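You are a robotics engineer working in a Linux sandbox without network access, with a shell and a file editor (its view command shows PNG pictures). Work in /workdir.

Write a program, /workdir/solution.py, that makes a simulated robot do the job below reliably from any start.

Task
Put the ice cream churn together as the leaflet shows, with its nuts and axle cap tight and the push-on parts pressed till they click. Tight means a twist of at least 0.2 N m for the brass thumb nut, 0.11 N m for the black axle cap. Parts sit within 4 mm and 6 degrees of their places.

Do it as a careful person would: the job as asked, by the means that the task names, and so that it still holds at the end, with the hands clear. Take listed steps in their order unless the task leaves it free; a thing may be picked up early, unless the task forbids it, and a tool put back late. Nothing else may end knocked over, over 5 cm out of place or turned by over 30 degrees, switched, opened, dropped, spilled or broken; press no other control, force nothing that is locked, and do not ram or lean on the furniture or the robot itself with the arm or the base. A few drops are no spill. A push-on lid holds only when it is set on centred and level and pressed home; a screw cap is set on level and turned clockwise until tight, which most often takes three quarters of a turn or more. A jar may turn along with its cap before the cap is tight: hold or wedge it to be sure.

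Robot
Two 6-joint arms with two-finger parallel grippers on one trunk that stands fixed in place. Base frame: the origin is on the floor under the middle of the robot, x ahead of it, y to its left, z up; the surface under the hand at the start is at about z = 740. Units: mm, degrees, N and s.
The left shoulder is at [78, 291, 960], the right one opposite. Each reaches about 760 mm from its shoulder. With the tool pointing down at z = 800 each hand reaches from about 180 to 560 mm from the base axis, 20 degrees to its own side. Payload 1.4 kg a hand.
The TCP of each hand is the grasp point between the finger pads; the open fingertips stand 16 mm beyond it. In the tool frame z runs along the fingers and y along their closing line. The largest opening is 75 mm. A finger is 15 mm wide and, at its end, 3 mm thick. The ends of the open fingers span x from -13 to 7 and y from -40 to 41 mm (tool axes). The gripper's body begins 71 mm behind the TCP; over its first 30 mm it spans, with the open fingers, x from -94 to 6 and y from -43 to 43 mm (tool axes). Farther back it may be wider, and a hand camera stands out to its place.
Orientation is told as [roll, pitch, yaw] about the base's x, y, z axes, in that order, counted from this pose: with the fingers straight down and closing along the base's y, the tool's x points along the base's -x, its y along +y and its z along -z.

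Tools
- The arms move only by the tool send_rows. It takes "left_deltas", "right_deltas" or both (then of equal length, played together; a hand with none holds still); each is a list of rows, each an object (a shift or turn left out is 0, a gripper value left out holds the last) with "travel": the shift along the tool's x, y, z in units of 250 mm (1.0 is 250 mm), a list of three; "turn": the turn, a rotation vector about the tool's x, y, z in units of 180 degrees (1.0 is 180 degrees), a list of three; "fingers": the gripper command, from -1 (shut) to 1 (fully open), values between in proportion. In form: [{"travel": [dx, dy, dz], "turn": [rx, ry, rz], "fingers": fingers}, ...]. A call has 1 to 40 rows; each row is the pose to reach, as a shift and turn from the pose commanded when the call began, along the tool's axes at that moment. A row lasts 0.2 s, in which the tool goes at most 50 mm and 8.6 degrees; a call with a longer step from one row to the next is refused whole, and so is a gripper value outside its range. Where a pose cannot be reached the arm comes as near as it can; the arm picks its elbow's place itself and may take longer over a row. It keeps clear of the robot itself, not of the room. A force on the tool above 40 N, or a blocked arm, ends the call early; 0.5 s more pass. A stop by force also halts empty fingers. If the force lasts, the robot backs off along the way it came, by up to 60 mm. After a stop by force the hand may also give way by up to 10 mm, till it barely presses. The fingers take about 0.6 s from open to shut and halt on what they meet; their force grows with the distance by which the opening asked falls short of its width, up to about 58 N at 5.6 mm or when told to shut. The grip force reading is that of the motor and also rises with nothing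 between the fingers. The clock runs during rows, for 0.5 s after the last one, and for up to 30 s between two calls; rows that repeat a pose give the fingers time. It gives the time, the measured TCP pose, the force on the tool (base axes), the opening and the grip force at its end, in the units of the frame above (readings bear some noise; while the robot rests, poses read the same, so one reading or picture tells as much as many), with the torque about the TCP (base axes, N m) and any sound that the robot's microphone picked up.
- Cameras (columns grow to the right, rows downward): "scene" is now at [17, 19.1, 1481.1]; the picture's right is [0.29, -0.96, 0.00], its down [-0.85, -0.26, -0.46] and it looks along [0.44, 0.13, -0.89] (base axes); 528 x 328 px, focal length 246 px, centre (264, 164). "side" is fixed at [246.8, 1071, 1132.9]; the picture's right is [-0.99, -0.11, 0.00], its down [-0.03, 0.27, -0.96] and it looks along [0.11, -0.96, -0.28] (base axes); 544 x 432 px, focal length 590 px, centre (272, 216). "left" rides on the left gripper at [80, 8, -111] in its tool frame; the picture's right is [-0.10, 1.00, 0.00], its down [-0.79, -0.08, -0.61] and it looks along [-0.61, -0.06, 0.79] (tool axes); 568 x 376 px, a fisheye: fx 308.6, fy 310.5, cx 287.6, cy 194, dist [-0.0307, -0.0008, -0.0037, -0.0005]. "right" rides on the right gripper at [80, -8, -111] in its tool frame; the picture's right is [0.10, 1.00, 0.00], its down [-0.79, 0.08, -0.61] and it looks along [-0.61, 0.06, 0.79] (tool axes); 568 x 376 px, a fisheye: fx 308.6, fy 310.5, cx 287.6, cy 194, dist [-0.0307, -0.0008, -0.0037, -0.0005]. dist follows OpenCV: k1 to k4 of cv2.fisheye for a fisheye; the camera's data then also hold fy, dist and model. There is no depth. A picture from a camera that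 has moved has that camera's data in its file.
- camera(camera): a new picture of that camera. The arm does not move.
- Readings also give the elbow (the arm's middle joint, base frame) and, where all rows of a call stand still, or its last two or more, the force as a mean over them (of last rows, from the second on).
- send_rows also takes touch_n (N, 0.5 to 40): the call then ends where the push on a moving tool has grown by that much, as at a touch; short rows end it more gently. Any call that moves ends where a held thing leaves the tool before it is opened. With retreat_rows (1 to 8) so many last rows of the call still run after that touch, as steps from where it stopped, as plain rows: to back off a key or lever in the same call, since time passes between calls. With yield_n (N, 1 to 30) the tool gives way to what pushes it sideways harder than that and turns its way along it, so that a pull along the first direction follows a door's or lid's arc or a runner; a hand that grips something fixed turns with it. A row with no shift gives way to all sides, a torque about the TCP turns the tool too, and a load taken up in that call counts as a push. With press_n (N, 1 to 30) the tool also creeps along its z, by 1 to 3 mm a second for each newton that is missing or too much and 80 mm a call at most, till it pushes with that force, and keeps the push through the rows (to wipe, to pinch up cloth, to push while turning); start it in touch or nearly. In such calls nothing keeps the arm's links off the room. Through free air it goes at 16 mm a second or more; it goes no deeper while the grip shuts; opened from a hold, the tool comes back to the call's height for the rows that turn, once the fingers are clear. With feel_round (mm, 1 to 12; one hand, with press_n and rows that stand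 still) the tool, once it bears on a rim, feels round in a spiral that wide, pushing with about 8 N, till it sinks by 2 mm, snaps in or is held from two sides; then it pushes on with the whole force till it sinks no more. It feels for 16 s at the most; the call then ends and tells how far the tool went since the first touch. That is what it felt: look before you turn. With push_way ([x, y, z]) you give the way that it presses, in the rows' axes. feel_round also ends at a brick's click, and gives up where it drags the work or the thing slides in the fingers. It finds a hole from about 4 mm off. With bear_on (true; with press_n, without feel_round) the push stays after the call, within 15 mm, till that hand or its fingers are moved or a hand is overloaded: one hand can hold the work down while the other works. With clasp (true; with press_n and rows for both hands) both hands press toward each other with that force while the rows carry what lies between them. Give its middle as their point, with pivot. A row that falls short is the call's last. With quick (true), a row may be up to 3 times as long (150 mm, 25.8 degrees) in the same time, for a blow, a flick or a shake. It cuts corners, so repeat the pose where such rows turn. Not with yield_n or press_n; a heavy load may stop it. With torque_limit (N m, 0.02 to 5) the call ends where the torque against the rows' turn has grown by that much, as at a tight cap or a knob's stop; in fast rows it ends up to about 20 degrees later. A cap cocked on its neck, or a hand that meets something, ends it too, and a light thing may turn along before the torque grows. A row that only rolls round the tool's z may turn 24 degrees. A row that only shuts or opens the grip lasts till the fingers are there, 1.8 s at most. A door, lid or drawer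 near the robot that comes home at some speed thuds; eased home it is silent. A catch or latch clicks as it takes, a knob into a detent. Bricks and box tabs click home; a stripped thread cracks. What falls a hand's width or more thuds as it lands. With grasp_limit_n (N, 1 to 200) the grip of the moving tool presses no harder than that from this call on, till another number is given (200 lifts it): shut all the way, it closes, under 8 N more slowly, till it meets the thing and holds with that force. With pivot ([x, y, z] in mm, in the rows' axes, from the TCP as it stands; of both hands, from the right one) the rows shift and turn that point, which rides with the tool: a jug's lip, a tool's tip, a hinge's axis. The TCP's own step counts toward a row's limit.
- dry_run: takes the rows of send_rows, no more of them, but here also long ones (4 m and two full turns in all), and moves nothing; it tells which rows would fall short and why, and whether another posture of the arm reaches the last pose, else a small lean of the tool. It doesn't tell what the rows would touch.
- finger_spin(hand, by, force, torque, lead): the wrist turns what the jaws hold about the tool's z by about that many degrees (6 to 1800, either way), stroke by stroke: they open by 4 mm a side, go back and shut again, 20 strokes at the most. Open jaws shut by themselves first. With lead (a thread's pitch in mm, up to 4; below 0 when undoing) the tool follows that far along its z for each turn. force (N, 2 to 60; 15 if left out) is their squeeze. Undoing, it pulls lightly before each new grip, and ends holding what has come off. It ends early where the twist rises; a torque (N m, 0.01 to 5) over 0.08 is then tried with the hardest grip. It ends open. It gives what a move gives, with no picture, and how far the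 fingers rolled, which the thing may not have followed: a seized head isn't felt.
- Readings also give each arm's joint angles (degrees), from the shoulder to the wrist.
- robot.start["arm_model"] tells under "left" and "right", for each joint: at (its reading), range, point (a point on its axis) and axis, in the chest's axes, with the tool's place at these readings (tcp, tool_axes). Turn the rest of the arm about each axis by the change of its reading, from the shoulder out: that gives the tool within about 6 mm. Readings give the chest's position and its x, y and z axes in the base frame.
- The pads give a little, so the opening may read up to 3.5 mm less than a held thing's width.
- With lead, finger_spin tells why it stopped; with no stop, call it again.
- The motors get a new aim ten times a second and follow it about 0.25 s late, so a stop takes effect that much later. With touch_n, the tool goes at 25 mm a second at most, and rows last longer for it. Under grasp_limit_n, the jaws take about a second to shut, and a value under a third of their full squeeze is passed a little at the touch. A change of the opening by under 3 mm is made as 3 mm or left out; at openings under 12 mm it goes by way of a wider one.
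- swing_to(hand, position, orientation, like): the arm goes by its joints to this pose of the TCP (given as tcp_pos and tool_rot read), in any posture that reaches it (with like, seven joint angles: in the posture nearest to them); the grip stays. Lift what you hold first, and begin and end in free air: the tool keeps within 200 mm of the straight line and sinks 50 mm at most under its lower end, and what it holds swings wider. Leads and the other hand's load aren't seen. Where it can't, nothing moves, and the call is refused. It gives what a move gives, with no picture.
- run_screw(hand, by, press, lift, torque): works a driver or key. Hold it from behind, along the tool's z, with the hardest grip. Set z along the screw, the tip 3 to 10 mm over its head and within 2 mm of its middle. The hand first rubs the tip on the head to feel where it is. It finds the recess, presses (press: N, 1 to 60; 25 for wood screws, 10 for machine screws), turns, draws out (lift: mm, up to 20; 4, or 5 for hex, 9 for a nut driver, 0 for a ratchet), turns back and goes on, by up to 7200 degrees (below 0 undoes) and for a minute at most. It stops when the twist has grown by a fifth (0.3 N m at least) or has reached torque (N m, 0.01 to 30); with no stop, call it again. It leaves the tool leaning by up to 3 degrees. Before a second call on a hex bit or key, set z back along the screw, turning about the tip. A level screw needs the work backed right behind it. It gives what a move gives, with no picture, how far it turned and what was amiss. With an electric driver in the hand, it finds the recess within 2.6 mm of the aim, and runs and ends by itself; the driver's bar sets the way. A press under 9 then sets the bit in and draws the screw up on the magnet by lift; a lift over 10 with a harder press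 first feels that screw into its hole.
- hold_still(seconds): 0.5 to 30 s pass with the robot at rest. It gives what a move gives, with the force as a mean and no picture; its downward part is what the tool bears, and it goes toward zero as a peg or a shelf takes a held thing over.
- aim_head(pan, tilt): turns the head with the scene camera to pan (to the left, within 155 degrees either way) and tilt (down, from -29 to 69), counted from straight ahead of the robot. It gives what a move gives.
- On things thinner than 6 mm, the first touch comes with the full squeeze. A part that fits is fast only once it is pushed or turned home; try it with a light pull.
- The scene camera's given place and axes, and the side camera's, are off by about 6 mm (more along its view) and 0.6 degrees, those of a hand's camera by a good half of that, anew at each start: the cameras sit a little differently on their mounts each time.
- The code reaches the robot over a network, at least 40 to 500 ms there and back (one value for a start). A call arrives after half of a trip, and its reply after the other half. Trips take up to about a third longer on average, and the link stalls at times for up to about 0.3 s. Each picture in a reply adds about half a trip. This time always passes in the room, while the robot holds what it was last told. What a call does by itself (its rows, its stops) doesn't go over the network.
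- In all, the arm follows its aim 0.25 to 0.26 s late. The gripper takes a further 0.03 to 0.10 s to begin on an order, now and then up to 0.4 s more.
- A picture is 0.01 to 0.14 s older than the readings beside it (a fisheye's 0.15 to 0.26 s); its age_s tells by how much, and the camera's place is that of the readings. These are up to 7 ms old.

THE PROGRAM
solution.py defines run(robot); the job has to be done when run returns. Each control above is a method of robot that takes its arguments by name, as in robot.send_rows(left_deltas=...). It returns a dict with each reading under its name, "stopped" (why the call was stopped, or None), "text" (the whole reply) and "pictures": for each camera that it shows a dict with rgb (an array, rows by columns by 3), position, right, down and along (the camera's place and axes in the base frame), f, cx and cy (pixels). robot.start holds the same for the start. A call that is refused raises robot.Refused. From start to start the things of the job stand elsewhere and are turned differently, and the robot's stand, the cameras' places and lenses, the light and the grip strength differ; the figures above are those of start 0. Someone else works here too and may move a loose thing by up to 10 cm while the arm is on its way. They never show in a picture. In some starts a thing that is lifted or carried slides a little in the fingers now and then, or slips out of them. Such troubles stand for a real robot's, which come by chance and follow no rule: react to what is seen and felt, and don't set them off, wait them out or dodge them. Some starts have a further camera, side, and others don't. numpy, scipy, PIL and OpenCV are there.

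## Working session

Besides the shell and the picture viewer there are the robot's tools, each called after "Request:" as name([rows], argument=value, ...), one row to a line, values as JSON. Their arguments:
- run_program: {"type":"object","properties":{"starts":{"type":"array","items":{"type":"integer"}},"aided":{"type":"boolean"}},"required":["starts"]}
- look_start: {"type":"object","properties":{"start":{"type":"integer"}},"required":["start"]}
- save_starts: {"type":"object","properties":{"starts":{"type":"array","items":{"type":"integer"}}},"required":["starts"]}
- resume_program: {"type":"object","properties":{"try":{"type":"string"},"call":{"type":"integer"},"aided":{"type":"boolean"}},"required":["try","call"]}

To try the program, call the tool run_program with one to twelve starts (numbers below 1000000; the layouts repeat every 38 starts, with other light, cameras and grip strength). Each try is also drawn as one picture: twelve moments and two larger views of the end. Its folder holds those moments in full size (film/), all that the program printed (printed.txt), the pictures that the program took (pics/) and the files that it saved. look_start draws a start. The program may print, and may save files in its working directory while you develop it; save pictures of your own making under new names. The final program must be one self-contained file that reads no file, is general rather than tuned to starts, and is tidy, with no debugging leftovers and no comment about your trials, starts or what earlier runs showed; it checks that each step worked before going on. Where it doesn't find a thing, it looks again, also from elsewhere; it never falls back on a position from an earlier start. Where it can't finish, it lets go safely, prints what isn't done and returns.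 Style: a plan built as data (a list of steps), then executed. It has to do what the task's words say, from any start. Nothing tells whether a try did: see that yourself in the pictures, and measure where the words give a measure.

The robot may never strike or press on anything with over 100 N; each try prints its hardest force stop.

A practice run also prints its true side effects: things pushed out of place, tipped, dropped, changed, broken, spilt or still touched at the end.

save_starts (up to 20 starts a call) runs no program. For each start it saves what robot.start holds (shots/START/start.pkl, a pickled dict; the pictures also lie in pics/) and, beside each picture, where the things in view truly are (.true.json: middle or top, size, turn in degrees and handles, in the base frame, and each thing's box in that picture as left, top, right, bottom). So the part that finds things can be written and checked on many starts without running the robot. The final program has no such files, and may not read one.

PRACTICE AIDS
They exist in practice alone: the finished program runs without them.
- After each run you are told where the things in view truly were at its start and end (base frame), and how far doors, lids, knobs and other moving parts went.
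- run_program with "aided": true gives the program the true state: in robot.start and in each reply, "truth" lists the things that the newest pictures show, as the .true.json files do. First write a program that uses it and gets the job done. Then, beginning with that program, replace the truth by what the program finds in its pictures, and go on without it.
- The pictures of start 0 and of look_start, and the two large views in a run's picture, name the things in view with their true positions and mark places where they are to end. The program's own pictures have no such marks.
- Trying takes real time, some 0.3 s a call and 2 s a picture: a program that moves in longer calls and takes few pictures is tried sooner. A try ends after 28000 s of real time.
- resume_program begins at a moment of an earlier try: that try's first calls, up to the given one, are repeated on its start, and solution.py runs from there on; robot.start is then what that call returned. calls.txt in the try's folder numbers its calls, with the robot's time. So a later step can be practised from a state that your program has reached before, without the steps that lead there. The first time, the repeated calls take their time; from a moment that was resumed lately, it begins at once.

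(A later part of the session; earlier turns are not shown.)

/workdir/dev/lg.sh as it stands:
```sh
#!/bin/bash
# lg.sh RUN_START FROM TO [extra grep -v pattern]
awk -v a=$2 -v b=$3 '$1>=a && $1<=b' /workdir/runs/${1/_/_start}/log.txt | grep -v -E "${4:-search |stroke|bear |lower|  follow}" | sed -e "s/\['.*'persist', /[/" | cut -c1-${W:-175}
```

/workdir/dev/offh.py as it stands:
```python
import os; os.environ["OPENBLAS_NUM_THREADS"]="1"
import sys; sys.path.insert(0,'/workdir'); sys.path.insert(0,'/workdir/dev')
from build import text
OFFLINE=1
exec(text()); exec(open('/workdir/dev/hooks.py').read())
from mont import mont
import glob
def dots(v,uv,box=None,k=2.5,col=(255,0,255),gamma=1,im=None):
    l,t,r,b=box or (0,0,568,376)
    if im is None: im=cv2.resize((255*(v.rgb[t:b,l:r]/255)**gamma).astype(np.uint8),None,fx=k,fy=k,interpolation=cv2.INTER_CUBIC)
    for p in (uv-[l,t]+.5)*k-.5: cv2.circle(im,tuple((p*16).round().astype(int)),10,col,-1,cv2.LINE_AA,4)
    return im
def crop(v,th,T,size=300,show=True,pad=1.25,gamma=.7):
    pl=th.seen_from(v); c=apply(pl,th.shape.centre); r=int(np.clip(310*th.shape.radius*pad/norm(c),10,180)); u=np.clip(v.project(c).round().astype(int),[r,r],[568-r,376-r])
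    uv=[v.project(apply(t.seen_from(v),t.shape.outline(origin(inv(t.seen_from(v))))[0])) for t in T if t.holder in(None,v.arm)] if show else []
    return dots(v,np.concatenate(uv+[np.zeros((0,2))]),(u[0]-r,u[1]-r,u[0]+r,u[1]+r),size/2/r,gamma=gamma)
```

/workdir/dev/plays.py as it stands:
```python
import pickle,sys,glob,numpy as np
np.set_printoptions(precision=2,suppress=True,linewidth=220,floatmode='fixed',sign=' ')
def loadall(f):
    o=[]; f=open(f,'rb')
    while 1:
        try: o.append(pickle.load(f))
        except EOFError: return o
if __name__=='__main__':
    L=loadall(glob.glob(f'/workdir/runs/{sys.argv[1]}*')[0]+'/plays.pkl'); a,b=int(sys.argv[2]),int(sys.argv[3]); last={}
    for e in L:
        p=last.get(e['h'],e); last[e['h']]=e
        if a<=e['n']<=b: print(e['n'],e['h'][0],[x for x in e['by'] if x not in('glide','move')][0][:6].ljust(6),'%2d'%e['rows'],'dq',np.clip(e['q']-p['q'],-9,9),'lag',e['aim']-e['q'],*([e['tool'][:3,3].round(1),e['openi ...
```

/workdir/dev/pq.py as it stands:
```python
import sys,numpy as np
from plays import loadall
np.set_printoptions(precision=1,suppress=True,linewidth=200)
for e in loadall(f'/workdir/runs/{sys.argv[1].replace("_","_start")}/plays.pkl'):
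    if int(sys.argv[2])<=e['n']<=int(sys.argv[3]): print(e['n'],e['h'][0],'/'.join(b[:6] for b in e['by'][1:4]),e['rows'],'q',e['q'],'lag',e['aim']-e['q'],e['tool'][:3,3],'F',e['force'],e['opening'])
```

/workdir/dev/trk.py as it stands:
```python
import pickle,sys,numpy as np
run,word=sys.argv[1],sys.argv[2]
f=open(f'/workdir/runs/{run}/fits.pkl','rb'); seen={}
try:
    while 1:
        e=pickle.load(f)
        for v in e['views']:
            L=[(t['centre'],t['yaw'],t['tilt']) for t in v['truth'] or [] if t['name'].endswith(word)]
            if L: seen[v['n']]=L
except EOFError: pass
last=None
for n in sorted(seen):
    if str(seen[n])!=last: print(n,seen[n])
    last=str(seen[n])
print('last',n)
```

```bash
cd /workdir/dev; grep -n "== 9\|== 1[01]" ../runs/034_start15/log.txt | tr '\n' ' '; awk '/== 9 crank/{f=1} f' ../runs/034_start15/log.txt | grep -v -E "stroke|bear |search|recover|==|inspect" | sed -e "s/\['.*'persist', /[/" | cut -c1-165 | head -70
```

```text
241: 819  1622 == 9 crank cpu 57 253: 851  1680 == 9 crank cpu 59 265: 883  1737 == 9 crank cpu 61 277: 916  1803 == 9 crank cpu 63 297: 974  1918 == 9 crank cpu 67 312:1020  2013 == 9 crank cpu 69 332:1071  2137 == 10 cap cpu 72 358:1197  2391 == 11 grip cpu 76 404:1355  2759 == 11 grip cpu 94  819  1622  plan right cost 5.1 hold (0, 0, 7.6) tilt 35 direct
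 825  1634  plan right cost 5.1 hold (0, 0, 7.6) tilt 35 direct
 832  1647  hold crank (544.5 -103.7 762.0 y-98 t0.1 m0.45) T(542 -103 761 y-14 t0) lock 0.50 off [ 0.92 -0.07 -0.01] 26.4
 834  1650  picked [ 0.5 -0.1  1.7  2.7  0.3  5.2] far -3.5 m 0.34
 834  1650 !! trouble the crank sits badly in the fingers ['carry_out', '__init__', 'easiest']
 841  1664  release crank (434.2 -439.9 753.9 y120 t0.1 m0.41) T(438 -434 753 y-150 t0)
 851  1680  churn 0.41 pail (380.8 81.9 815.5 y62 t0.3 m0.52) T(384 83 815 y62 t0) cover (391.2 101.5 889.3 y62 t0.0 m0.59) T(394 102 888 y62 t0)
 851  1680  plan right cost 7.0 hold (0, 0, 7.6) tilt 35 direct
 857  1694  plan right cost 5.7 hold (0, 0, 7.6) tilt 35 direct
 865  1710  hold crank (435.1 -436.7 755.5 y120 t0.6 m0.52) T(441 -429 753 y-158 t1) lock 0.50 off [-0.27  1.02  0.56] 26.6
 867  1712  picked [ 0.5 -0.   0.5  4.5  0.8  7.3] far -3.5 m 0.33
 867  1712 !! trouble the crank sits badly in the fingers ['carry_out', '__init__', 'easiest']
 873  1722  release crank (429.7 -437.3 755.2 y105 t1.0 m0.42) T(434 -433 753 y-164 t1)
 883  1737  churn 0.44 pail (380.7 82.1 816.1 y62 t0.4 m0.51) T(384 83 815 y62 t0) cover (391.3 101.5 889.8 y62 t0.4 m0.55) T(394 102 888 y62 t0)
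 883  1737  plan right cost 7.2 hold (0, 0, 7.6) tilt 35 direct
 889  1751  plan right cost 6.9 hold (0, 0, 7.6) tilt 35 direct
 897  1768  hold crank (430.5 -435.5 755.7 y105 t0.9 m0.50) T(437 -431 753 y-176 t0) lock 0.49 off [ 1.98  0.72 -0.98] 26.6
 899  1770  picked [-0.1 -0.2  0.8  6.2 -0.   9.5] far -3.5 m 0.34
 899  1770 !! trouble the crank sits badly in the fingers ['carry_out', '__init__', 'easiest']
 905  1780  release crank (432.6 -438.8 755.1 y105 t0.6 m0.40) T(436 -434 753 y-164 t1)
 916  1803  churn 0.42 pail (380.6 81.6 815.8 y62 t0.4 m0.51) T(384 83 815 y62 t0) cover (391.2 100.9 889.5 y62 t0.2 m0.52) T(394 102 888 y62 t0)
 916  1803  plan right cost 2.9 hold (0, 0, 7.6) tilt 5 relay [ 406.5 -440.   740. ]
 922  1816  plan right cost 2.2 hold (0, 0, 7.6) tilt 10 relay [ 406.5 -440.   740. ]
 930  1834  hold crank (432.3 -436.2 755.4 y105 t0.3 m0.51) T(440 -433 753 y-174 t0) lock 0.43 off [-0.28 -0.86 -0.71] 26.5
 932  1836  picked [ 0.4 -0.1 -0.4 -0.4  0.8 -0.1] far 0.1 m 0.09
 937  1847  release crank (435.8 -439.8 755.5 y0 t0.2 m0.24) T(438 -442 753 y80 t1)
 940  1852  plan right cost 4.2 hold (0, 0, 7.6) tilt 30 direct
 947  1864  plan right cost 5.0 hold (0, 0, 7.6) tilt 25 direct
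 955  1881  hold crank (434.7 -444.2 755.5 y-10 t1.1 m0.46) T(442 -436 754 y87 t1) lock 0.45 off [-0.38 -0.08 -0.46] 26.6
 957  1883  picked [-1.   0.3 -3.5 -3.1 -0.3 -7. ] far 2.8 m 0.34
 957  1883 !! trouble the crank sits badly in the fingers ['carry_out', '__init__', 'easiest']
 964  1898  release crank (433.5 -439.9 758.5 y-150 t0.2 m0.41) T(434 -440 754 y-61 t1)
 974  1918  churn 0.40 pail (380.0 82.4 816.1 y62 t0.3 m0.53) T(384 83 815 y62 t0) cover (390.3 102.0 889.9 y62 t0.1 m0.55) T(394 102 888 y62 t0)
 974  1918  plan right cost 6.4 hold (0, 0, 7.6) tilt 35 direct
 980  1932  plan right cost 5.8 hold (0, 0, 7.6) tilt 35 direct
 988  1949  hold crank (432.0 -443.7 755.2 y-151 t0.9 m0.49) T(435 -448 753 y-54 t0) lock 0.52 off [0.42 0.93 0.87] 26.5
 990  1951  picked [-0.2  0.1 -2.5 -4.   0.9 -6.6] far 2.2 m 0.43
 993  1958  approach crank (423.5 99.7 952.2 y-27 t0.4 m0.44) T(432 102 948 y61 t1) drift [ 0.9 -0.8 -1.  -0.3  0.1  0.2] q [ 55.  41.  57.  53. 112.  42.]
 994  1961   lower 6.0 [ 0.2 -0.2 10.5 -0. ]
1002  1979 !! trouble the churn is not where it was ['carry_out', 'run', 'entries', 'poke', 'align']
1009  1994  release crank (434.5 -440.0 757.2 y-150 t0.2 m0.49) T(435 -442 753 y-61 t0)
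1020  2013  churn 0.46 pail (380.5 82.1 816.4 y62 t0.3 m0.57) T(384 83 815 y62 t0)
1020  2013  plan right cost 6.0 hold (0, 0, 7.6) tilt 25 direct
1026  2023  plan right cost 6.8 hold (0, 0, 7.6) tilt 45 direct
1035  2045  hold crank (431.4 -444.3 755.8 y-151 t1.6 m0.46) T(436 -449 753 y-52 t1) lock 0.45 off [-0.61  0.4  -0.82] 26.6
1037  2047  picked [ 0.   0.1 -3.8 -5.6  2.3 -7.4] far 2.1 m 0.37
1040  2054  approach crank (424.6 96.1 941.7 y-28 t0.7 m0.46) T(433 98 939 y61 t0) drift [-0.1  1.  -0.3 -0.1 -0.1  0. ] q [ 57.  34.  76.  34. 121.  42.]
1041  2056   lower 6.0 [ 3.  -3.7 11.2 -0.3]
1049  2082     follow [ 0.4  0.2 -0.6 -1.7  2.5 -0.4] m 0.40
1049  2082   poke aim [-0.1 -0.2  0. ] got [ 6.5 -5.  10.   1.3] tilt 1.1 m 0.40/0.27 T(437 104 932 y61 t1)
1058  2111     follow [-0.6 -0.   0.8  1.   2.2  2.8] m 0.39
1058  2111   poke aim [-0.2  0.7  0. ] got [-1.6  4.1 -9.9 -2.6] tilt 3.8 m 0.39/0.31 T(425 99 910 y59 t4)
1061  2118       said ['heard: snap']
1061  2118  release crank (417.0 99.8 906.9 y-30 t4.0 m0.39) T(424 99 910 y58 t0)
1071  2137  churn 0.38 pail (380.9 81.7 816.3 y62 t0.2 m0.51) T(384 83 815 y62 t0) crank (418.6 99.8 912.6 y-31 t0.2 m0.23) T(425 99 910 y58 t1)
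1071  2137  plan right cost 2.8 hold (0, 0, 8) tilt 25 direct
1077  2148  plan right cost 3.0 hold (0, 0, 8) tilt 25 direct
1085  2167  hold cap (571.6 -251.5 757.8 y-4 t0.7 m0.61) T(574 -249 756 y56 t0) lock 0.61 off [2.06 0.3  0.84] 22.8
1087  2169  picked [ 3.   0.   1.4 -0.7 -0.2  0.6] far -0.2 m 0.61
1089  2174  approach cap (402.8 115.6 937.9 y47 t0.3 m0.58) T(404 116 936 y107 t1) drift [-0.6 -1.1 -0.   0.  -0.1 -0. ] q [51. 52. 36. 65. 90.  5.]
1090  2176   lower 6.0 [ 0.4 -1.3  5.7 -0.1]
1098  2198   poke aim [3.9 0.  0. ] got [ 5.  -0.3 -0.5 -0.1] tilt 1.2 m 0.44/0.42 T(402 118 927 y108 t1)
1108  2219     follow [-0.5  0.  -0.2 -0.1  3.5  0.1] m 0.33
1108  2219   poke aim [ 0.1 -0.   0. ] got [ 0.9 -0.2 -5.1  0.2] tilt 4.2 m 0.33/0.39 T(400 115 923 y108 t0)
1108  2219  release cap (399.2 114.7 924.6 y47 t4.2 m0.33) T(400 115 923 y108 t0)
1111  2224  screw left 61 0.0
1186  2370  release None
1197  2391  churn 0.41 pail (381.2 82.7 815.7 y62 t0.1 m0.51) T(384 83 815 y62 t0) cap (398.6 115.0 919.8 y62 t0.0 m0.32) T(400 115 919 y108 t0)
1197  2391  plan none None
1205  2418  plan right cost 10.5 hold (0, 0, 19) tilt 76 relay [ 448.1  -426.93  751.99]
```

```bash
cd /workdir/dev; awk '/== 11 grip/{f=1} f' ../runs/034_start7/log.txt | grep -v -E "stroke|bear |search|recover|==|inspect" | sed -e "s/\['.*'persist', /[/" | cut -c1-330 | head -30; grep -B6 -A12 "!!" ../runs/034_start37/log.txt | cut -c1-170
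```

```text
 975  1940  plan right cost 2.7 hold (0, 0, 20) tilt 100 relay [ 421.9  -453.07  751.99]
 983  1971  plan right cost 2.7 hold (0, 0, 20) tilt 105 relay [ 421.9  -453.07  751.99]
 994  1996  hold grip (523.2 -124.5 760.5 y83 t88.6 m0.45) T(522 -123 759 y-105 t88) lock 0.40 off [-1.17  0.76  2.01] 21.8
 996  1999  picked [-0.1  0.1  2.7 -0.2  0.4 -1.3] far -2.7 m 0.36
 998  2003     follow [ 0.4  0.2 -0.1  0.  -3.9  0. ] m 0.39
1000  2008  release grip (437.0 -442.8 752.7 y134 t89.8 m0.39) T(438 -442 752 y-105 t89)
1003  2013  plan right cost 6.7 hold (0, 0, 20) tilt 60 direct
1010  2024  plan right cost 6.5 hold (0, 0, 20) tilt 60 direct
1018  2041  hold grip (437.3 -445.8 754.1 y135 t88.9 m0.33) T(439 -443 752 y-58 t88) lock 0.24 off [-0.91 -0.01  1.54] 22.2
1020  2043  picked [-1.2  0.   1.2 -0.4 -1.7  1.4] far 0.5 m 0.25
1023  2050  approach grip (386.0 124.4 951.3 y168 t0.6 m0.42) T(387 123 950 y-89 t2) drift [-0.9 -0.3  1.2  0.1 -0.  -0.2] q [ 46.  23.  98.   5.  63. -21.]
1024  2052   lower 6.0 [ 4.2 -1.9  0.3 -0.6]
1034  2075     follow [-0.1  0.1 -0.3  0.  -2.1 -0.1] m 0.47
1034  2075   poke aim [-0.2 -0.2  0. ] got [-2.  -0.7  0.   0.7] tilt 2.8 m 0.47/0.34 T(377 129 940 y-88 t1)
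1045  2101   poke aim [-0.1  0.3  0. ] got [ 0.3  0.2 -0.7 -0. ] tilt 0.4 m 0.36/0.36 T(380 130 941 y-89 t3)
1055  2124     follow [-0.1  0.   0.1  0.1  2.2 -0.3] m 0.39
1055  2124   poke aim [ 0.6 -1.3  0. ] got [ 2.  -2.7 -0.7 -0.4] tilt 2.4 m 0.39/0.38 T(380 126 941 y-89 t3)
1066  2154   poke aim [-0.4  1.2  0. ] got [ 0.3  3.3 -0.9 -0.3] tilt 1.4 m 0.52/0.34 T(382 131 941 y-89 t1)
1076  2177   poke aim [ 0.3 -1.2  0. ] got [ 0.6  0.5 -1.2 -0.5] tilt 0.3 m 0.40/0.34 T(381 128 941 y-89 t1)
1086  2200   poke aim [-0.7  1.7  0. ] got [-0.3  2.2 -1.4  0. ] tilt 0.4 m 0.45/0.31 T(381 130 941 y-89 t1)
1095  2220   poke aim [-0.8 -0.4  0. ] got [ 0.  -0.4 -1.2  0.1] tilt 0.3 m 0.45/0.30 T(380 128 941 y-89 t2)
1101  2233   poke aim [ 0.5 -2.2  0. ] got [ 0.  -1.4 -1.6 -0.1] tilt 0.5 m 0.46/0.33 T(380 127 941 y-89 t2)
1111  2255   poke aim [-1.   1.7  0. ] got [-3.2  2.4 -1.7  0.5] tilt 0.2 m 0.43/0.29 T(378 132 941 y-88 t2)
1121  2276     follow [-0.  -0.   0.2  0.3  1.8 -0.9] m 0.40
1121  2276   poke aim [1.6 0.1 0. ] got [  4.7  -7.2 -14.8  -0.6] tilt 4.1 m 0.40/0.29 T(381 121 927 y-90 t4)
1127  2291       said ['stops so far: 1, the hardest at 81 N', 'stopped in row 3 (right hand): the force on the tool passed its limit at 81 N (the readings are from after the stop); the commanded pose is now the measured o
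1128  2292       said ['stops so far: 1, the hardest at 81 N']
1128  2292 !! trouble the right arm was stopped: stopped in row 3 (right hand): the force on the tool passed its limit at 81 N (the readings are from after the stop); the commanded pose is now the measured one ['run', 'push_home', 'bear', 'glide', '_logplay', 'play']
1129  2293       said ['stops so far: 1, the hardest at 81 N']
1130  2296       said ['stops so far: 1, the hardest at 81 N']
 198   390   poke aim [-0.   1.2 -0.1] got [ -0.2  10.1 -95.8   0. ] tilt 6.3 m 0.41/0.46 T(385 122 824 y153 t0)
 199   392    bear 4 [383.3 130.8 755.2] [0.4, -0.6, 5.2] 12.9
 200   393    bear 2 [383.2 130.  755.3] [0.0, 0.6, 3.1] 12.9
 201   393  release dasher (384.0 122.4 824.1 y-26 t6.1 m0.44) T(385 122 824 y154 t0)
 211   413  churn 0.39 pail (384.2 121.8 815.1 y-147 t0.2 m0.53) T(385 121 815 y33 t0) dasher (384.2 130.3 824.5 y-33 t0.2 m0.15) T(385 122 824 y154 t0)
 217   422  churn 0.40 pail (384.3 122.1 815.0 y-147 t0.2 m0.53) T(385 121 815 y33 t0) dasher (384.4 130.6 824.6 y-17 t0.5 m0.17) T(385 122 824 y154 t0)
 217   422 !! trouble the dasher is not on its seat ['_run_code', '<module>', 'run', 'run', 'persist', 'carry_out', 'check_seat']
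 217   422  recover
 217   422  release None
 225   434  churn 0.56 pail (384.3 122.2 815.2 y-147 t0.2 m0.56) T(385 121 815 y33 t0)
 225   434 == 1 dasher cpu 34
 225   434  plan left cost 1.8 hold (0, 0, 79) tilt 15 direct
 232   448    search dasher 0.29 [384. 122. 825.] 
 232   448  inspect dasher (384.4 122.4 825.0 y63 t0.1 m0.47) T(385 122 824 y154 t0)
 232   448  plan left cost 1.7 hold (0, 0, 79) tilt 10 direct
 240   463  hold dasher (384.4 122.4 824.9 y63 t0.1 m0.46) T(387 121 824 y154 t0) lock 0.43 off [ 1.26 -0.8   1.16] 12.6
 242   468  picked [-0.5  0.   0.1  0.3  0.2 -0.2] far 0.3 m 0.35
 242   468 == fit dasher cpu 35
 244   470  approach dasher (384.8 122.0 933.8 y93 t0.6 m0.57) T(386 121 932 y-177 t1) drift [ 0.2 -0.1  0.   0.1 -0.   0.1] q [ 29.  22.  84.  64.  89. -12.]
```

```bash
cd /workdir/dev; python3 pq.py 034_7 1021 1034; python3 pq.py 034_7 1112 1131; ./lg.sh 034_7 1121 1216 "search|recover|==|inspect" | head -24
```

```text
1022 r lead/move/go 26 q [ 45.8  22.8  98.0   4.8  63.4 -21.4] lag [ 0.6  0.4  1.6 -1.4 -0.0  0.6] [ 383.7  113.7  960.3] F [-0.2, -0.1, 1.0] 22.2
1024 r lead/slide/lower 4 q [ 46.6  23.0  99.9   2.3  64.2 -21.8] lag [ 0.6  0.2  0.8 -0.3 -0.0  0.1] [ 379.9  118.0  951.5] F [-0.8, -0.6, 0.5] 22.2
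1025 r relax/poke/g 2 q [ 46.6  22.9 100.0   2.3  64.4 -21.8] lag [ 0.3 -0.3  0.8 -0.3  0.0  0.1] [ 380.5  117.3  952.0] F [1.3, 1.8, 0.1] 22.2
1026 r lead/poke/g 5 q [ 46.5  21.9 100.3   2.1  64.3 -21.8] lag [ 0.3 -1.0  0.5 -0.1  0.2  0.1] [ 380.5  116.5  959.3] F [2.1, 2.9, -0.4] 22.2
1027 r lead/move/settle 15 q [ 46.7  22.4 100.4   1.1  63.7 -21.8] lag [ 0.6  0.5  0.7 -0.7 -0.4  0.7] [ 379.1  119.8  956.9] F [0.0, 0.0, 2.7] 22.2
1028 r lead/move/settle 12 q [ 46.6  22.3 100.3   1.4  63.1 -21.7] lag [ 0.4 -0.4 -0.1  0.4 -0.5  0.8] [ 377.9  119.9  957.6] F [0.6, 0.3, -0.5] 22.2
1029 r lead/move/settle 7 q [ 46.8  22.3 100.5   1.1  63.9 -21.5] lag [ 0.6 -0.4  0.6 -0.5  0.4  0.8] [ 378.2  120.3  957.0] F [1.3, 0.9, 0.4] 22.2
1030 r lead/move/settle 8 q [ 46.7  22.5 100.2   2.0  63.4 -21.5] lag [ 0.4  0.4 -0.2 -0.0 -0.5  0.3] [ 376.6  119.4  954.8] F [-2.3, -2.2, -0.9] 22.2
1031 r lead/move/settle 7 q [ 46.7  22.5 100.4   1.2  63.0 -21.5] lag [ 0.3 -0.4  0.5 -0.4 -0.3  0.2] [ 376.3  120.8  955.9] F [0.7, 0.9, -0.7] 22.2
1032 r lead/poke/g 11 q [ 46.8  22.8 100.8   1.2  63.0 -21.5] lag [ 0.3  1.0  0.4 -0.2  0.1  0.3] [ 374.9  119.9  950.8] F [-0.8, -0.4, 0.7] 22.2
1033 r bear/g/poke 9 q [ 46.8  22.9 101.2   0.5  63.1 -21.6] lag [ 0.4  1.3  1.9  3.3  0.9  0.4] [ 375.5  120.1  949.6] F [-0.4, 0.8, 3.4] 22.2
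1112 r relax/poke/g 6 q [ 47.0  23.7  98.5   3.3  63.5 -22.1] lag [ 0.3 -0.2  0.1  0.2 -0.0  0.4] [ 375.7  125.6  951.0] F [0.4, 0.2, 1.0] 22.2
1113 r lead/poke/g 5 q [ 47.0  22.7  98.4   3.4  63.6 -22.1] lag [ 0.3 -1.1  0.3 -0.1 -0.1  0.4] [ 375.7  126.0  960.5] F [-1.8, -0.8, -0.7] 22.2
1114 r lead/move/settle 18 q [ 46.3  22.7  99.0   4.2  64.1 -22.0] lag [ 0.2 -0.3  0.8 -0.4  0.4  0.4] [ 377.1  119.3  954.1] F [1.3, 1.2, -1.2] 22.2
1115 r lead/move/settle 9 q [ 46.3  22.7  99.1   3.6  64.1 -22.0] lag [ 0.3 -0.3  0.1 -0.6 -0.3  0.4] [ 377.4  120.8  955.6] F [0.5, 0.4, 0.2] 22.2
1116 r lead/move/settle 4 q [ 46.0  22.6  99.1   3.3  63.3 -22.1] lag [ 0.3 -0.3  0.1 -0.6 -0.1  0.4] [ 378.5  120.4  956.9] F [-0.4, 0.0, -0.5] 22.2
1117 r lead/move/settle 3 q [ 46.1  22.6  99.1   3.3  63.4 -22.0] lag [ 0.3 -0.4  0.1 -0.7  0.0  0.4] [ 378.3  120.6  956.9] F [-0.2, -0.3, 0.9] 22.2
1118 r lead/move/settle 3 q [ 46.2  22.6  99.1   3.4  63.9 -22.0] lag [ 0.2 -0.4  0.2 -0.8 -0.1  0.4] [ 378.5  120.8  956.8] F [0.9, 0.3, -0.3] 22.2
1119 r lead/poke/g 12 q [ 46.2  23.5  99.0   3.2  63.9 -22.1] lag [ 0.4  0.7  0.2 -0.2 -0.1  0.5] [ 379.1  121.2  950.2] F [-0.2, 0.0, 0.9] 22.2
1120 r bear/g/poke 9 q [ 46.2  24.2  99.6   4.2  64.2 -22.0] lag [ 0.3  0.8  0.9  1.6  0.3  0.3] [ 375.9  116.8  936.8] F [-0.3, -0.7, 1.0] 22.2
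1122 r bear/g/push_h 8 q [ 46.2  24.4  99.6   4.2  64.2 -22.1] lag [ 0.4  1.9  2.0  3.7  1.0  0.6] [ 378.4  114.3  935.6] F [-0.8, -0.8, 5.8] 22.2
1123 r bear/g/push_h 9 q [ 46.2  24.4  99.9   3.9  64.3 -22.0] lag [ 0.4  3.1  2.5  6.8  1.5  0.4] [ 378.5  113.6  934.0] F [-1.1, -0.9, 7.6] 22.2
1124 r bear/g/push_h 9 q [ 46.2  24.5 100.1   3.8  64.3 -21.8] lag [ 0.4  4.2  3.4  9.4  2.3  0.4] [ 378.0  113.2  932.3] F [-1.2, 0.0, 10.3] 22.2
1125 r bear/g/push_h 9 q [ 46.1  24.5 100.5   3.4  64.1 -21.8] lag [  0.4   5.3   4.1  12.4   3.1   0.5] [ 377.6  112.8  930.9] F [-0.4, -1.4, 13.8] 22.2
1126 r bear/g/push_h 8 q [ 46.0  24.5 100.8   3.4  64.0 -21.4] lag [  0.5   6.4   5.1  14.7   3.8   0.2] [ 376.7  111.4  928.7] F [-0.4, -1.6, 17.9] 22.2
1128 r bear/g/push_h 9 q [ 45.4  27.7 103.4   9.1  65.4 -21.6] lag [ 0.1  0.1  0.0 -0.3 -0.1 -0.0] [ 360.2   79.9  871.5] F [-1.3, -0.9, -0.8] 21.8
1129 r relax/free_h/recove 2 q [ 45.5  27.7 103.3   9.0  65.4 -21.4] lag [ 0.2 -0.4  0.2 -0.3 -0.1  0.2] [ 359.4   80.6  871.5] F [0.8, 0.0, 0.0] 21.8
1130 r lead/rise/free_h 12 q [ 45.4  21.4  92.9  25.5  65.3 -21.4] lag [ 0.2 -0.7 -1.0  0.4 -0.1  0.1] [ 358.4   79.9  954.3] F [-0.9, -0.4, -1.4] 21.8
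1121  2276     follow [-0.  -0.   0.2  0.3  1.8 -0.9] m 0.40
1121  2276   poke aim [1.6 0.1 0. ] got [  4.7  -7.2 -14.8  -0.6] tilt 4.1 m 0.40/0.29 T(381 121 927 y-90 t4)
1122  2279    bear 4 [379.8 121.9 907.7] [-0.8, -0.8, 5.8] 22.2
1123  2282    bear 7 [379.9 121.1 906. ] [-1.1, -0.9, 7.6] 22.2
1124  2284    bear 10 [379.2 120.6 904.3] [-1.2, 0.0, 10.3] 22.2
1125  2287    bear 13 [378.7 120.3 903. ] [-0.4, -1.4, 13.8] 22.2
1126  2289    bear 16 [377.6 118.9 900.8] [-0.4, -1.6, 17.9] 22.2
1127  2291       said ['stops so far: 1, the hardest at 81 N', 'stopped in row 3 (right hand): the force on the tool passed its limit at 81 N (the readings are from after the 
1128  2292       said ['stops so far: 1, the hardest at 81 N']
1128  2292 !! trouble the right arm was stopped: stopped in row 3 (right hand): the force on the tool passed its limit at 81 N (the readings are from after the stop); the comm
1129  2293       said ['stops so far: 1, the hardest at 81 N']
1130  2296       said ['stops so far: 1, the hardest at 81 N']
1131  2301       said ['stops so far: 1, the hardest at 81 N']
1132  2305       said ['stops so far: 1, the hardest at 81 N']
1133  2305     follow [ -6.3  -0.3 -14.1  -0.2  -2.3   0.5] m 0.11
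1134  2308       said ['stops so far: 1, the hardest at 81 N']
1135  2310       said ['stops so far: 1, the hardest at 81 N']
1135  2310    bear 1.5 [321.4  30.  776.8] [0.6, -1.1, 2.1] 22.2
1135  2310  release grip (330.4 13.8 775.5 y29 t94.0 m0.11) T(332 16 759 y130 t0)
1136  2312       said ['stops so far: 1, the hardest at 81 N']
1137  2313       said ['stops so far: 1, the hardest at 81 N']
1138  2317       said ['stops so far: 1, the hardest at 81 N']
1139  2319       said ['stops so far: 1, the hardest at 81 N']
1140  2324       said ['stops so far: 1, the hardest at 81 N']
```

```bash
cd /workdir/dev; python3 fv.py 034_15 833 1002 1049 034_7 1076
```

```text
833 [('crank', 0.35, 173)]
1002 [('pail', 0.24, 326), ('bridge', 0.18, 227), ('crank', 0.44, 175)]
1049 [('pail', 0.44, 317), ('bridge', 0.22, 224), ('crank', 0.4, 153)]
1076 [('pail', 0.37, 341), ('bridge', 0.3, 218), ('crank', 0.36, 142), ('grip', 0.4, 52)]
```

View /workdir/v/a.png

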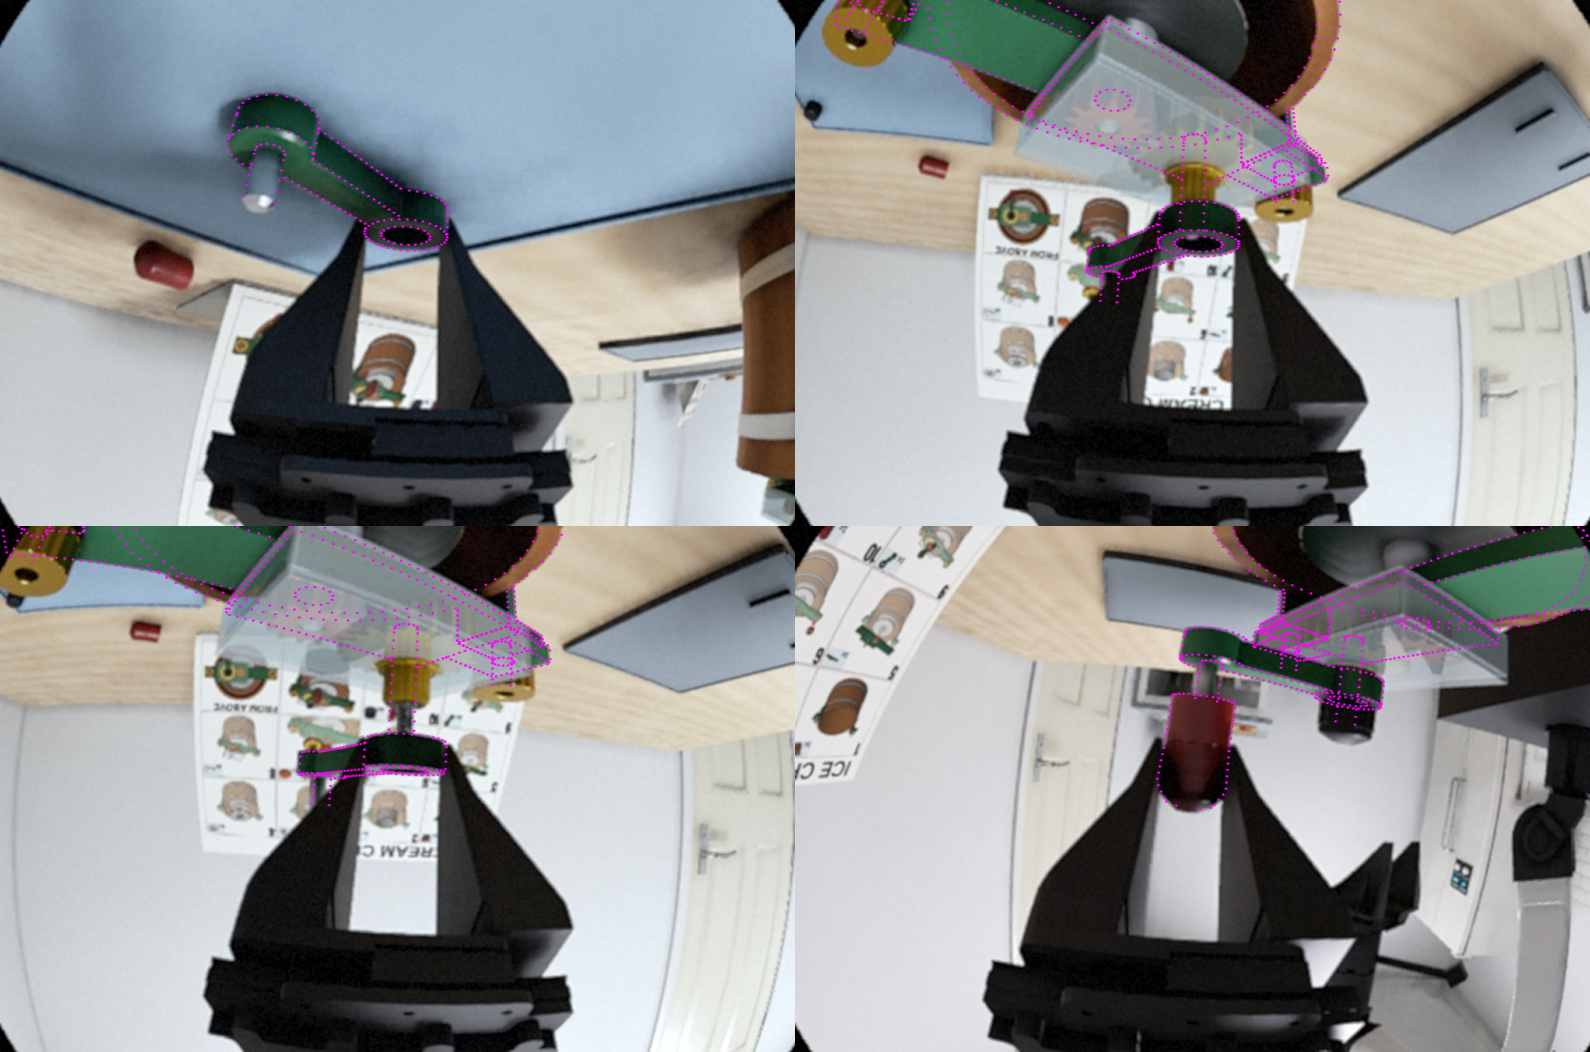

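```bash
cd /workdir; python3 dev/trk.py 034_start7 'green crank' | tail -14; python3 dev/trk.py 034_start7 'pail' | tail -8; python3 dev/trk.py 034_start7 'crank grip' | tail -12; dev/lg.sh 034_7 1140 1216 "search|recover|==|inspect|stops so" | head -24; cat src/d_shape.py | sed -n '/^SHAPES/,$p' | head -70
```

```text
1045 [([352.0, 146.0, 910.0], 67.0, 2)]
1055 [([353.0, 146.0, 910.0], 68.0, 2)]
1066 [([353.0, 147.0, 910.0], 69.0, 2)]
1076 [([353.0, 147.0, 910.0], 70.0, 2)]
1086 [([353.0, 148.0, 910.0], 71.0, 2)]
1095 [([353.0, 148.0, 910.0], 72.0, 2)]
1111 [([353.0, 148.0, 910.0], 73.0, 2)]
1121 [([353.0, 149.0, 910.0], 73.0, 2)]
1133 [([354.0, 152.0, 910.0], 79.0, 2)]
1185 [([354.0, 152.0, 910.0], 80.0, 2)]
1195 [([353.0, 149.0, 910.0], 73.0, 2)]
1201 [([354.0, 150.0, 910.0], 75.0, 2)]
1211 [([352.0, 144.0, 910.0], 64.0, 2)]
last 1215
4 [([370.0, 183.0, 815.0], -79.0, 0)]
85 [([311.0, 124.0, 815.0], -114.0, 0)]
384 [([311.0, 125.0, 815.0], -115.0, 0)]
559 [([310.0, 125.0, 815.0], -115.0, 0)]
598 [([310.0, 125.0, 815.0], -116.0, 0)]
last 1215
1101 [([380.0, 127.0, 941.0], -89.0, 2)]
1111 [([378.0, 132.0, 941.0], -88.0, 2)]
1121 [([381.0, 121.0, 927.0], -90.0, 4)]
1133 [([334.0, 0.0, 765.0], 132.0, 22)]
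1141 [([332.0, 16.0, 759.0], 130.0, 0)]
1173 [([333.0, 17.0, 759.0], 131.0, 1)]
1176 [([380.0, 145.0, 951.0], 63.0, 1)]
1185 [([388.0, 143.0, 941.0], 62.0, 2)]
1195 [([384.0, 140.0, 928.0], 62.0, 4)]
1201 [([385.0, 142.0, 927.0], 62.0, 2)]
1211 [([380.0, 130.0, 927.0], 61.0, 2)]
last 1215
1145  2332  churn 0.35 pail (308.1 123.6 815.7 y64 t0.4 m0.49) T(310 125 815 y-116 t0)
1145  2332  plan right cost 6.0 hold (0, 0, 20) tilt 50 direct
1163  2359  plan right cost 5.3 hold (0, 0, 20) tilt 40 direct
1172  2380  hold grip (330.5 15.4 759.8 y12 t0.9 m0.37) T(333 17 759 y131 t1) lock 0.37 off [ 0.55  0.24 -0.93] 22.2
1174  2384  picked [ 0.7  0.  -0.8 -0.2 -0.3  0.3] far -0.6 m 0.33
1176  2389  approach grip (380.3 145.5 951.5 y-56 t1.2 m0.59) T(380 145 951 y63 t1) drift [ 0.3  3.3  0.2 -0.3  0.1 -0.2] q [55. 36. 67. 37. 93.  4.]
1177  2391   lower 6.0 [-0.7  1.7  6.6  0.2]
1185  2407   poke aim [-0.2 -0.1  0. ] got [ 4.5 -1.4 -0.4 -0.4] tilt 0.8 m 0.57/0.42 T(388 143 941 y62 t2)
1195  2434   poke aim [0.2 0.1 0. ] got [  0.3  -4.2 -12.9  -0.2] tilt 1.5 m 0.53/0.25 T(384 140 928 y62 t4)
1196  2437    bear 4 [383.8 140.8 908.7] [0.6, 2.0, 6.8] 22.2
1197  2439    bear 7 [383.9 140.9 907. ] [-0.1, 1.6, 8.9] 22.2
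1198  2441    bear 10 [383.3 140.5 905.4] [-0.4, -0.5, 11.5] 22.2
1199  2444    bear 13 [381.9 139.7 903.5] [0.1, -0.3, 14.4] 22.2
1199  2444  straighten T(354 150 910 y74 t2)
1201  2447     follow [-0.3  0.2 -0.2 -0.9  0.7  1.4] m 0.51
1205  2459  straightened grip (379.7 130.9 928.1 y-57 t2.2 m0.51) T(380 130 927 y61 t1)
1205  2459  release grip (379.7 130.9 928.1 y-57 t2.2 m0.51) T(380 130 927 y61 t1)
1215  2476  churn 0.36 pail (308.2 123.5 815.9 y64 t0.3 m0.52) T(310 125 815 y-116 t0) grip (379.0 128.8 928.3 y-57 t0.2 m0.43) T(380 130 927 y61 t2)
1216  2482 END cpu 91
SHAPES = {
    "leaflet": leaflet_shape(),
    "pail": pail_shape(),
    "can": Shape(4).tube(42.15, 0, 100, bore=38.9).tube(40, 0, 4, rims=(NONE, NONE)).finish(),
    "dasher": dasher_shape(),
    "lid": Shape(3).tube(45.1, 0, 9, rims=(NONE, SHARP)).tube(12.9, 9, 22, bore=4.9).finish(),
    "bridge": bridge_shape(),
    "nut": Shape(2).tube(13.15, 4.6, 16.6, bore=4.2).tube(9, 0, 4.6, bore=4.2, rims=(NONE, NONE)).finish(),
    "large gear": gear_shape(23, 4.3, [(10.3, 10, 17), (7.5, 17, 28)]),
    "small gear": gear_shape(13, 4.1),
    "cover": cover_shape(),
    "crank": crank_shape(),
    "grip": grip_shape(),
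    "cap": Shape(2).tube(11.8, 0, 11.8, rims=(SOFT, SOFT)).tube((11.8, 4), 11.8, 15.5, rims=(NONE, SOFT)).finish(),
}
```

```bash
cd /workdir/dev; python3 fv.py 034_7 1045 1111 1121 1133
```

```text
1045 [('pail', 0.34, 338), ('bridge', 0.32, 216), ('crank', 0.42, 145), ('grip', 0.36, 52)]
1111 [('pail', 0.27, 335), ('bridge', 0.3, 210), ('crank', 0.3, 144), ('grip', 0.43, 52)]
1121 [('pail', 0.29, 348), ('bridge', 0.28, 261), ('crank', 0.31, 107), ('grip', 0.4, 54)]
1133 [('grip', 0.12, 56)]
```

View /workdir/v/a.png

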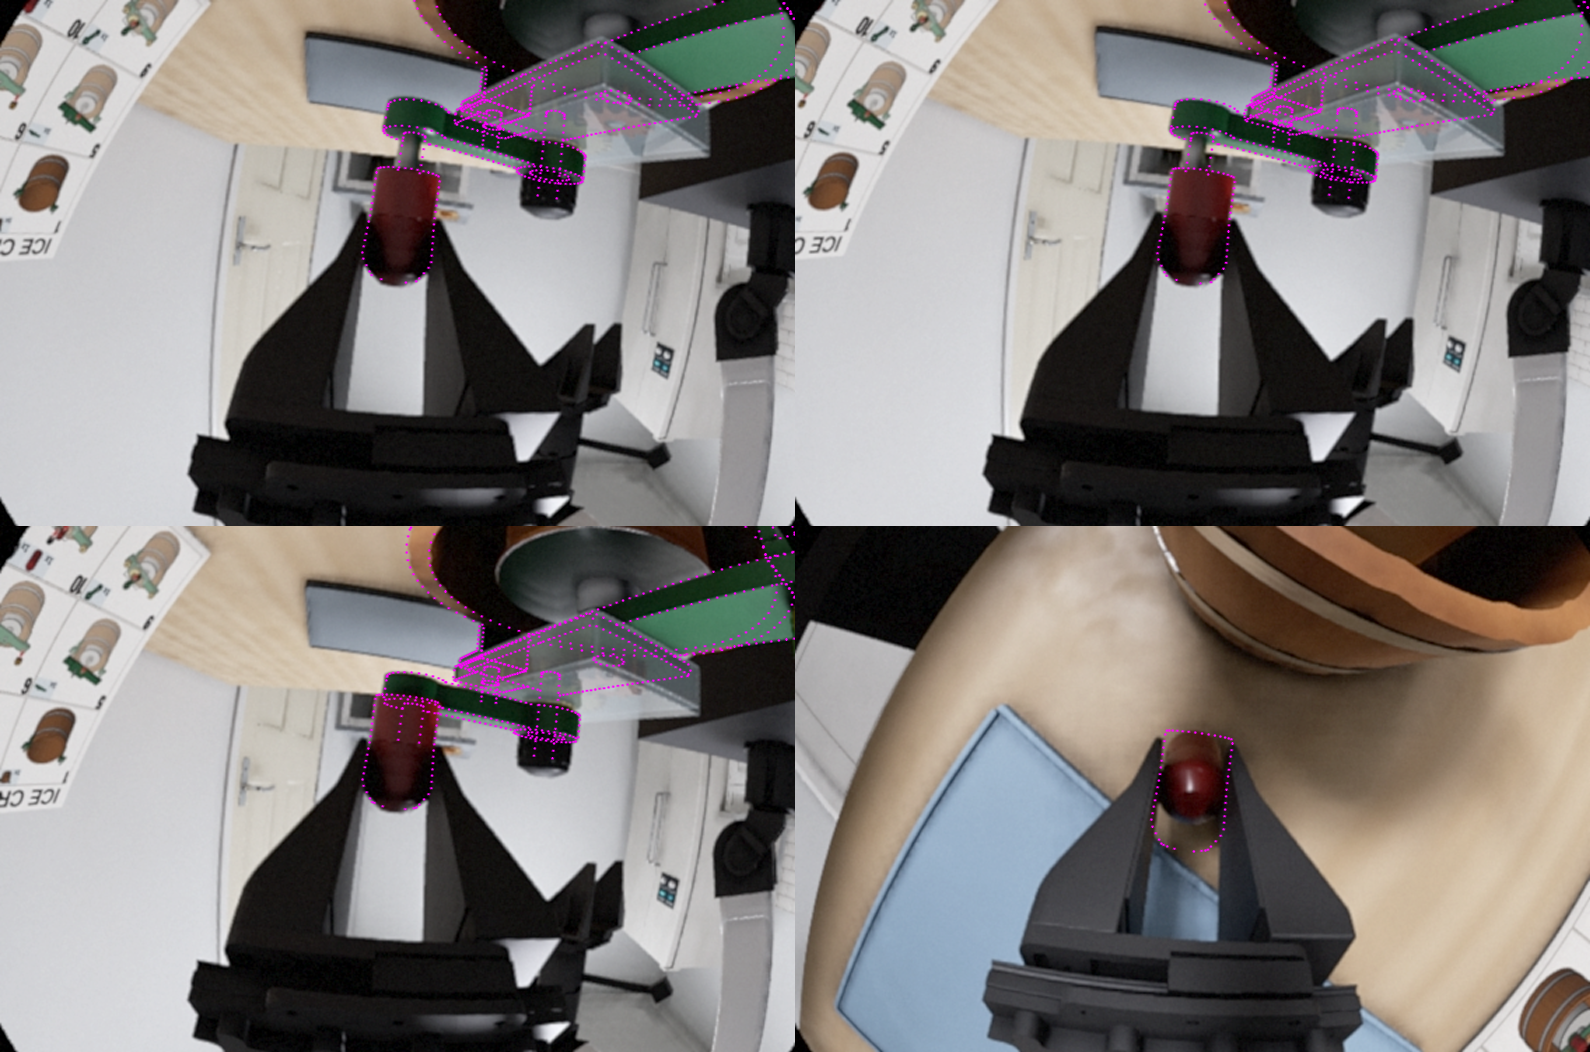

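```bash
cd /workdir; sed -n 1,125p src/d_shape.py
```

```text
# ---------------------------------------------------------------- shapes

# A sharp rim shows from all sides, a soft one only against what lies behind it.
NONE, SHARP, SOFT = range(3)


class Shape:
    """A solid of upright tubes and blocks, with sample points on its edges."""

    def __init__(self, step):
        self.step, self.tubes, self.blocks = step, [], []
        self.edges, self.soft_edges, self.walls = np.zeros((0, 2, 3)), np.zeros((0, 2, 3)), np.zeros((0, 5))

    def spaced(self, length):
        count = max(1, int(length / self.step + 0.01))
        return (np.arange(count)[:, None] + 0.5) / count

    def lines(self, *corners):
        corners = np.array(corners, float)
        for a, b in zip(corners, corners[1:]):
            points = a + self.spaced(norm(b - a)) * (b - a)
            self.edges = np.r_[self.edges, np.stack([points, 0 * points + unit(b - a)], 1)]
        return self

    def ring(self, r, z, x=0, rim=SHARP):
        turns = rz(360 * self.spaced(max(2 * np.pi * r, 14 * self.step))[:, 0])
        points = np.stack([r * axis(turns, 0) + [x, 0, z], axis(turns, 1)], 1)
        if rim == SHARP:
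            self.edges = np.r_[self.edges, points]
        elif rim == SOFT:
            self.soft_edges = np.r_[self.soft_edges, points]
        return self

    def tube(self, r, z0, z1, x=0, bore=0, rims=(SHARP, SHARP)):
        """`r` and `bore` are radii, or pairs of them for foot and top."""
        r, bore = np.broadcast_to(r, 2), np.broadcast_to(bore, 2)
        self.tubes.append((x, z0, z1, r, bore))
        for radius, z, rim in zip([*r, *bore], (z0, z1) * 2, rims * 2):
            if radius:
                self.ring(radius, z, x, rim)
        t = self.spaced(z1 - z0)
        self.walls = np.r_[self.walls, [x, 0, z0, r[0], (r[1] - r[0]) / (z1 - z0)] + t * [0, 0, z1 - z0, r[1] - r[0], 0]]
        return self

    def block(self, *spans):
        low, high = np.sort(spans).T
        self.blocks.append(((low + high) / 2, (high - low) / 2))
        for a, b in itertools.combinations(itertools.product(*spans), 2):
            if np.not_equal(a, b).sum() == 1:
                self.lines(a, b)
        return self

    def finish(self):
        """Drops the edges where pieces merge, and scatters points through the solid."""
        points, along = self.edges[:, :1], self.edges[:, 1:]
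        around = np.radians(np.arange(5, 360, 15))[:, None]
        across = unit(np.cross(along, [0.3, 0.5, 0.8]))
        probes = points + 0.3 * (np.cos(around) * across + np.sin(around) * np.cross(along, across))
        filled = (self.distance(probes) < 0).mean(1)
        self.edges = self.edges[(abs(filled - 0.5) > 0.1) & (filled < 0.95)]
        self.hull = np.r_[self.edges[:, 0], self.soft_edges[:, 0],
                          *[self.walls[:, :3] + self.walls[:, 3:4] * way for way in (X, -X, Y, -Y)]]
        low, high = self.hull.min(0), self.hull.max(0)
        self.centre = (low + high) / 2
        self.radius = norm(self.hull - self.centre).max()
        cloud = np.random.default_rng(0).uniform(low, high, (6000, 3))
        self.core = cloud[self.distance(cloud) < -0.7]
        return self

    def distance(self, p):
        """Distance of points from the solid, negative inside."""
        gaps = [abs(p - centre) - half for centre, half in self.blocks]
        for x, z0, z1, r, bore in self.tubes:
            out, z = np.hypot(p[..., 0] - x, p[..., 1]), p[..., 2]
            wall = out - np.interp(z, (z0, z1), r)
            if bore[0]:
                wall = np.maximum(wall, np.interp(z, (z0, z1), bore) - out)
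            gaps.append(np.stack([wall, np.maximum(z0 - z, z - z1)], -1))
        return np.min([norm(np.maximum(g, 0)) + np.minimum(g.max(-1), 0) for g in gaps], 0)

    def hides(self, p, eye, skin=0.15):
        """Whether the solid stands between each point and the eye."""
        way, hidden = eye - p + 1e-6, np.zeros(len(p), bool)
        for centre, half in self.blocks:
            middle, span = (centre - p) / way, (half - skin) / abs(way)
            hidden |= np.maximum((middle - span).max(1), 0) < np.minimum((middle + span).min(1), 1)
        for x, z0, z1, r, bore in self.tubes:
            start = p - x * X
            ends = np.sort(np.clip(([[z0 + skin], [z1 - skin]] - p[:, 2]) / way[:, 2], 0, 1), 0)
            nearest = np.clip(-dot(start[:, :2], way[:, :2]) / dot(way[:, :2], way[:, :2]), *ends)
            stops = start + np.r_[ends, [nearest]][..., None] * way
            out, z = norm(stops[..., :2]), stops[..., 2]
            through = (out < np.interp(z, (z0, z1), bore) + skin).all(0)
            hidden |= (ends[0] < ends[1]) & (out < np.interp(z, (z0, z1), r) - skin).any(0) & ~through
        return hidden

    def outline(self, eye):
        """Points and directions of the edges and contours that the eye sees."""
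        middle, r, flare = self.walls[:, :3], self.walls[:, 3:4], self.walls[:, 4:]
        cosine = (r[:, 0] + flare[:, 0] * (eye - middle)[:, 2]) / (norm((eye - middle)[:, :2]) + 1e-6)
        soft = self.soft_edges[:, 0]
        found = [self.edges, self.soft_edges[self.distance(soft + unit(soft - eye)) > 0.01]]
        for sign in (-1, 1):
            out = axis(rz(heading(eye - middle) + sign * np.degrees(np.arccos(np.clip(cosine, -1, 1)))), 0)
            found.append(np.stack([middle + r * out, unit(flare * out + UP)], 1)[abs(cosine) < 0.95])
        found = np.concatenate(found)
        found = found[abs(dot(found[:, 1], unit(eye - found[:, 0]))) < 0.97]
        return found[~self.hides(found[:, 0], eye)].transpose(1, 0, 2)


def pail_shape():
    s = Shape(6).tube((70.3, 78), 0, 112.2, bore=(62.3, 69.8)).tube(66, 0, 10, rims=(NONE, NONE))
    s.tube(50.2, 10, 13.8, bore=44.3, rims=(NONE, SHARP))
    for z in (19.5, 29.5, 86, 96):
        s.ring(71.4 + 0.069 * z, z)
    s.step = 2.5
    for k in (-1, 1):
        s.block((k * 76.8, k * 102), (-14, 14), (125, 130)).block((k * 76.8, k * 81.8), (-14, 14), (85, 130))
        s.tube(4, 130, 150, k * 90, rims=(SHARP, NONE))
    s.finish().core = np.c_[*grid((-98, -82, 82, 98), (-10, -7, 7, 10), 127)]
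    return s
```

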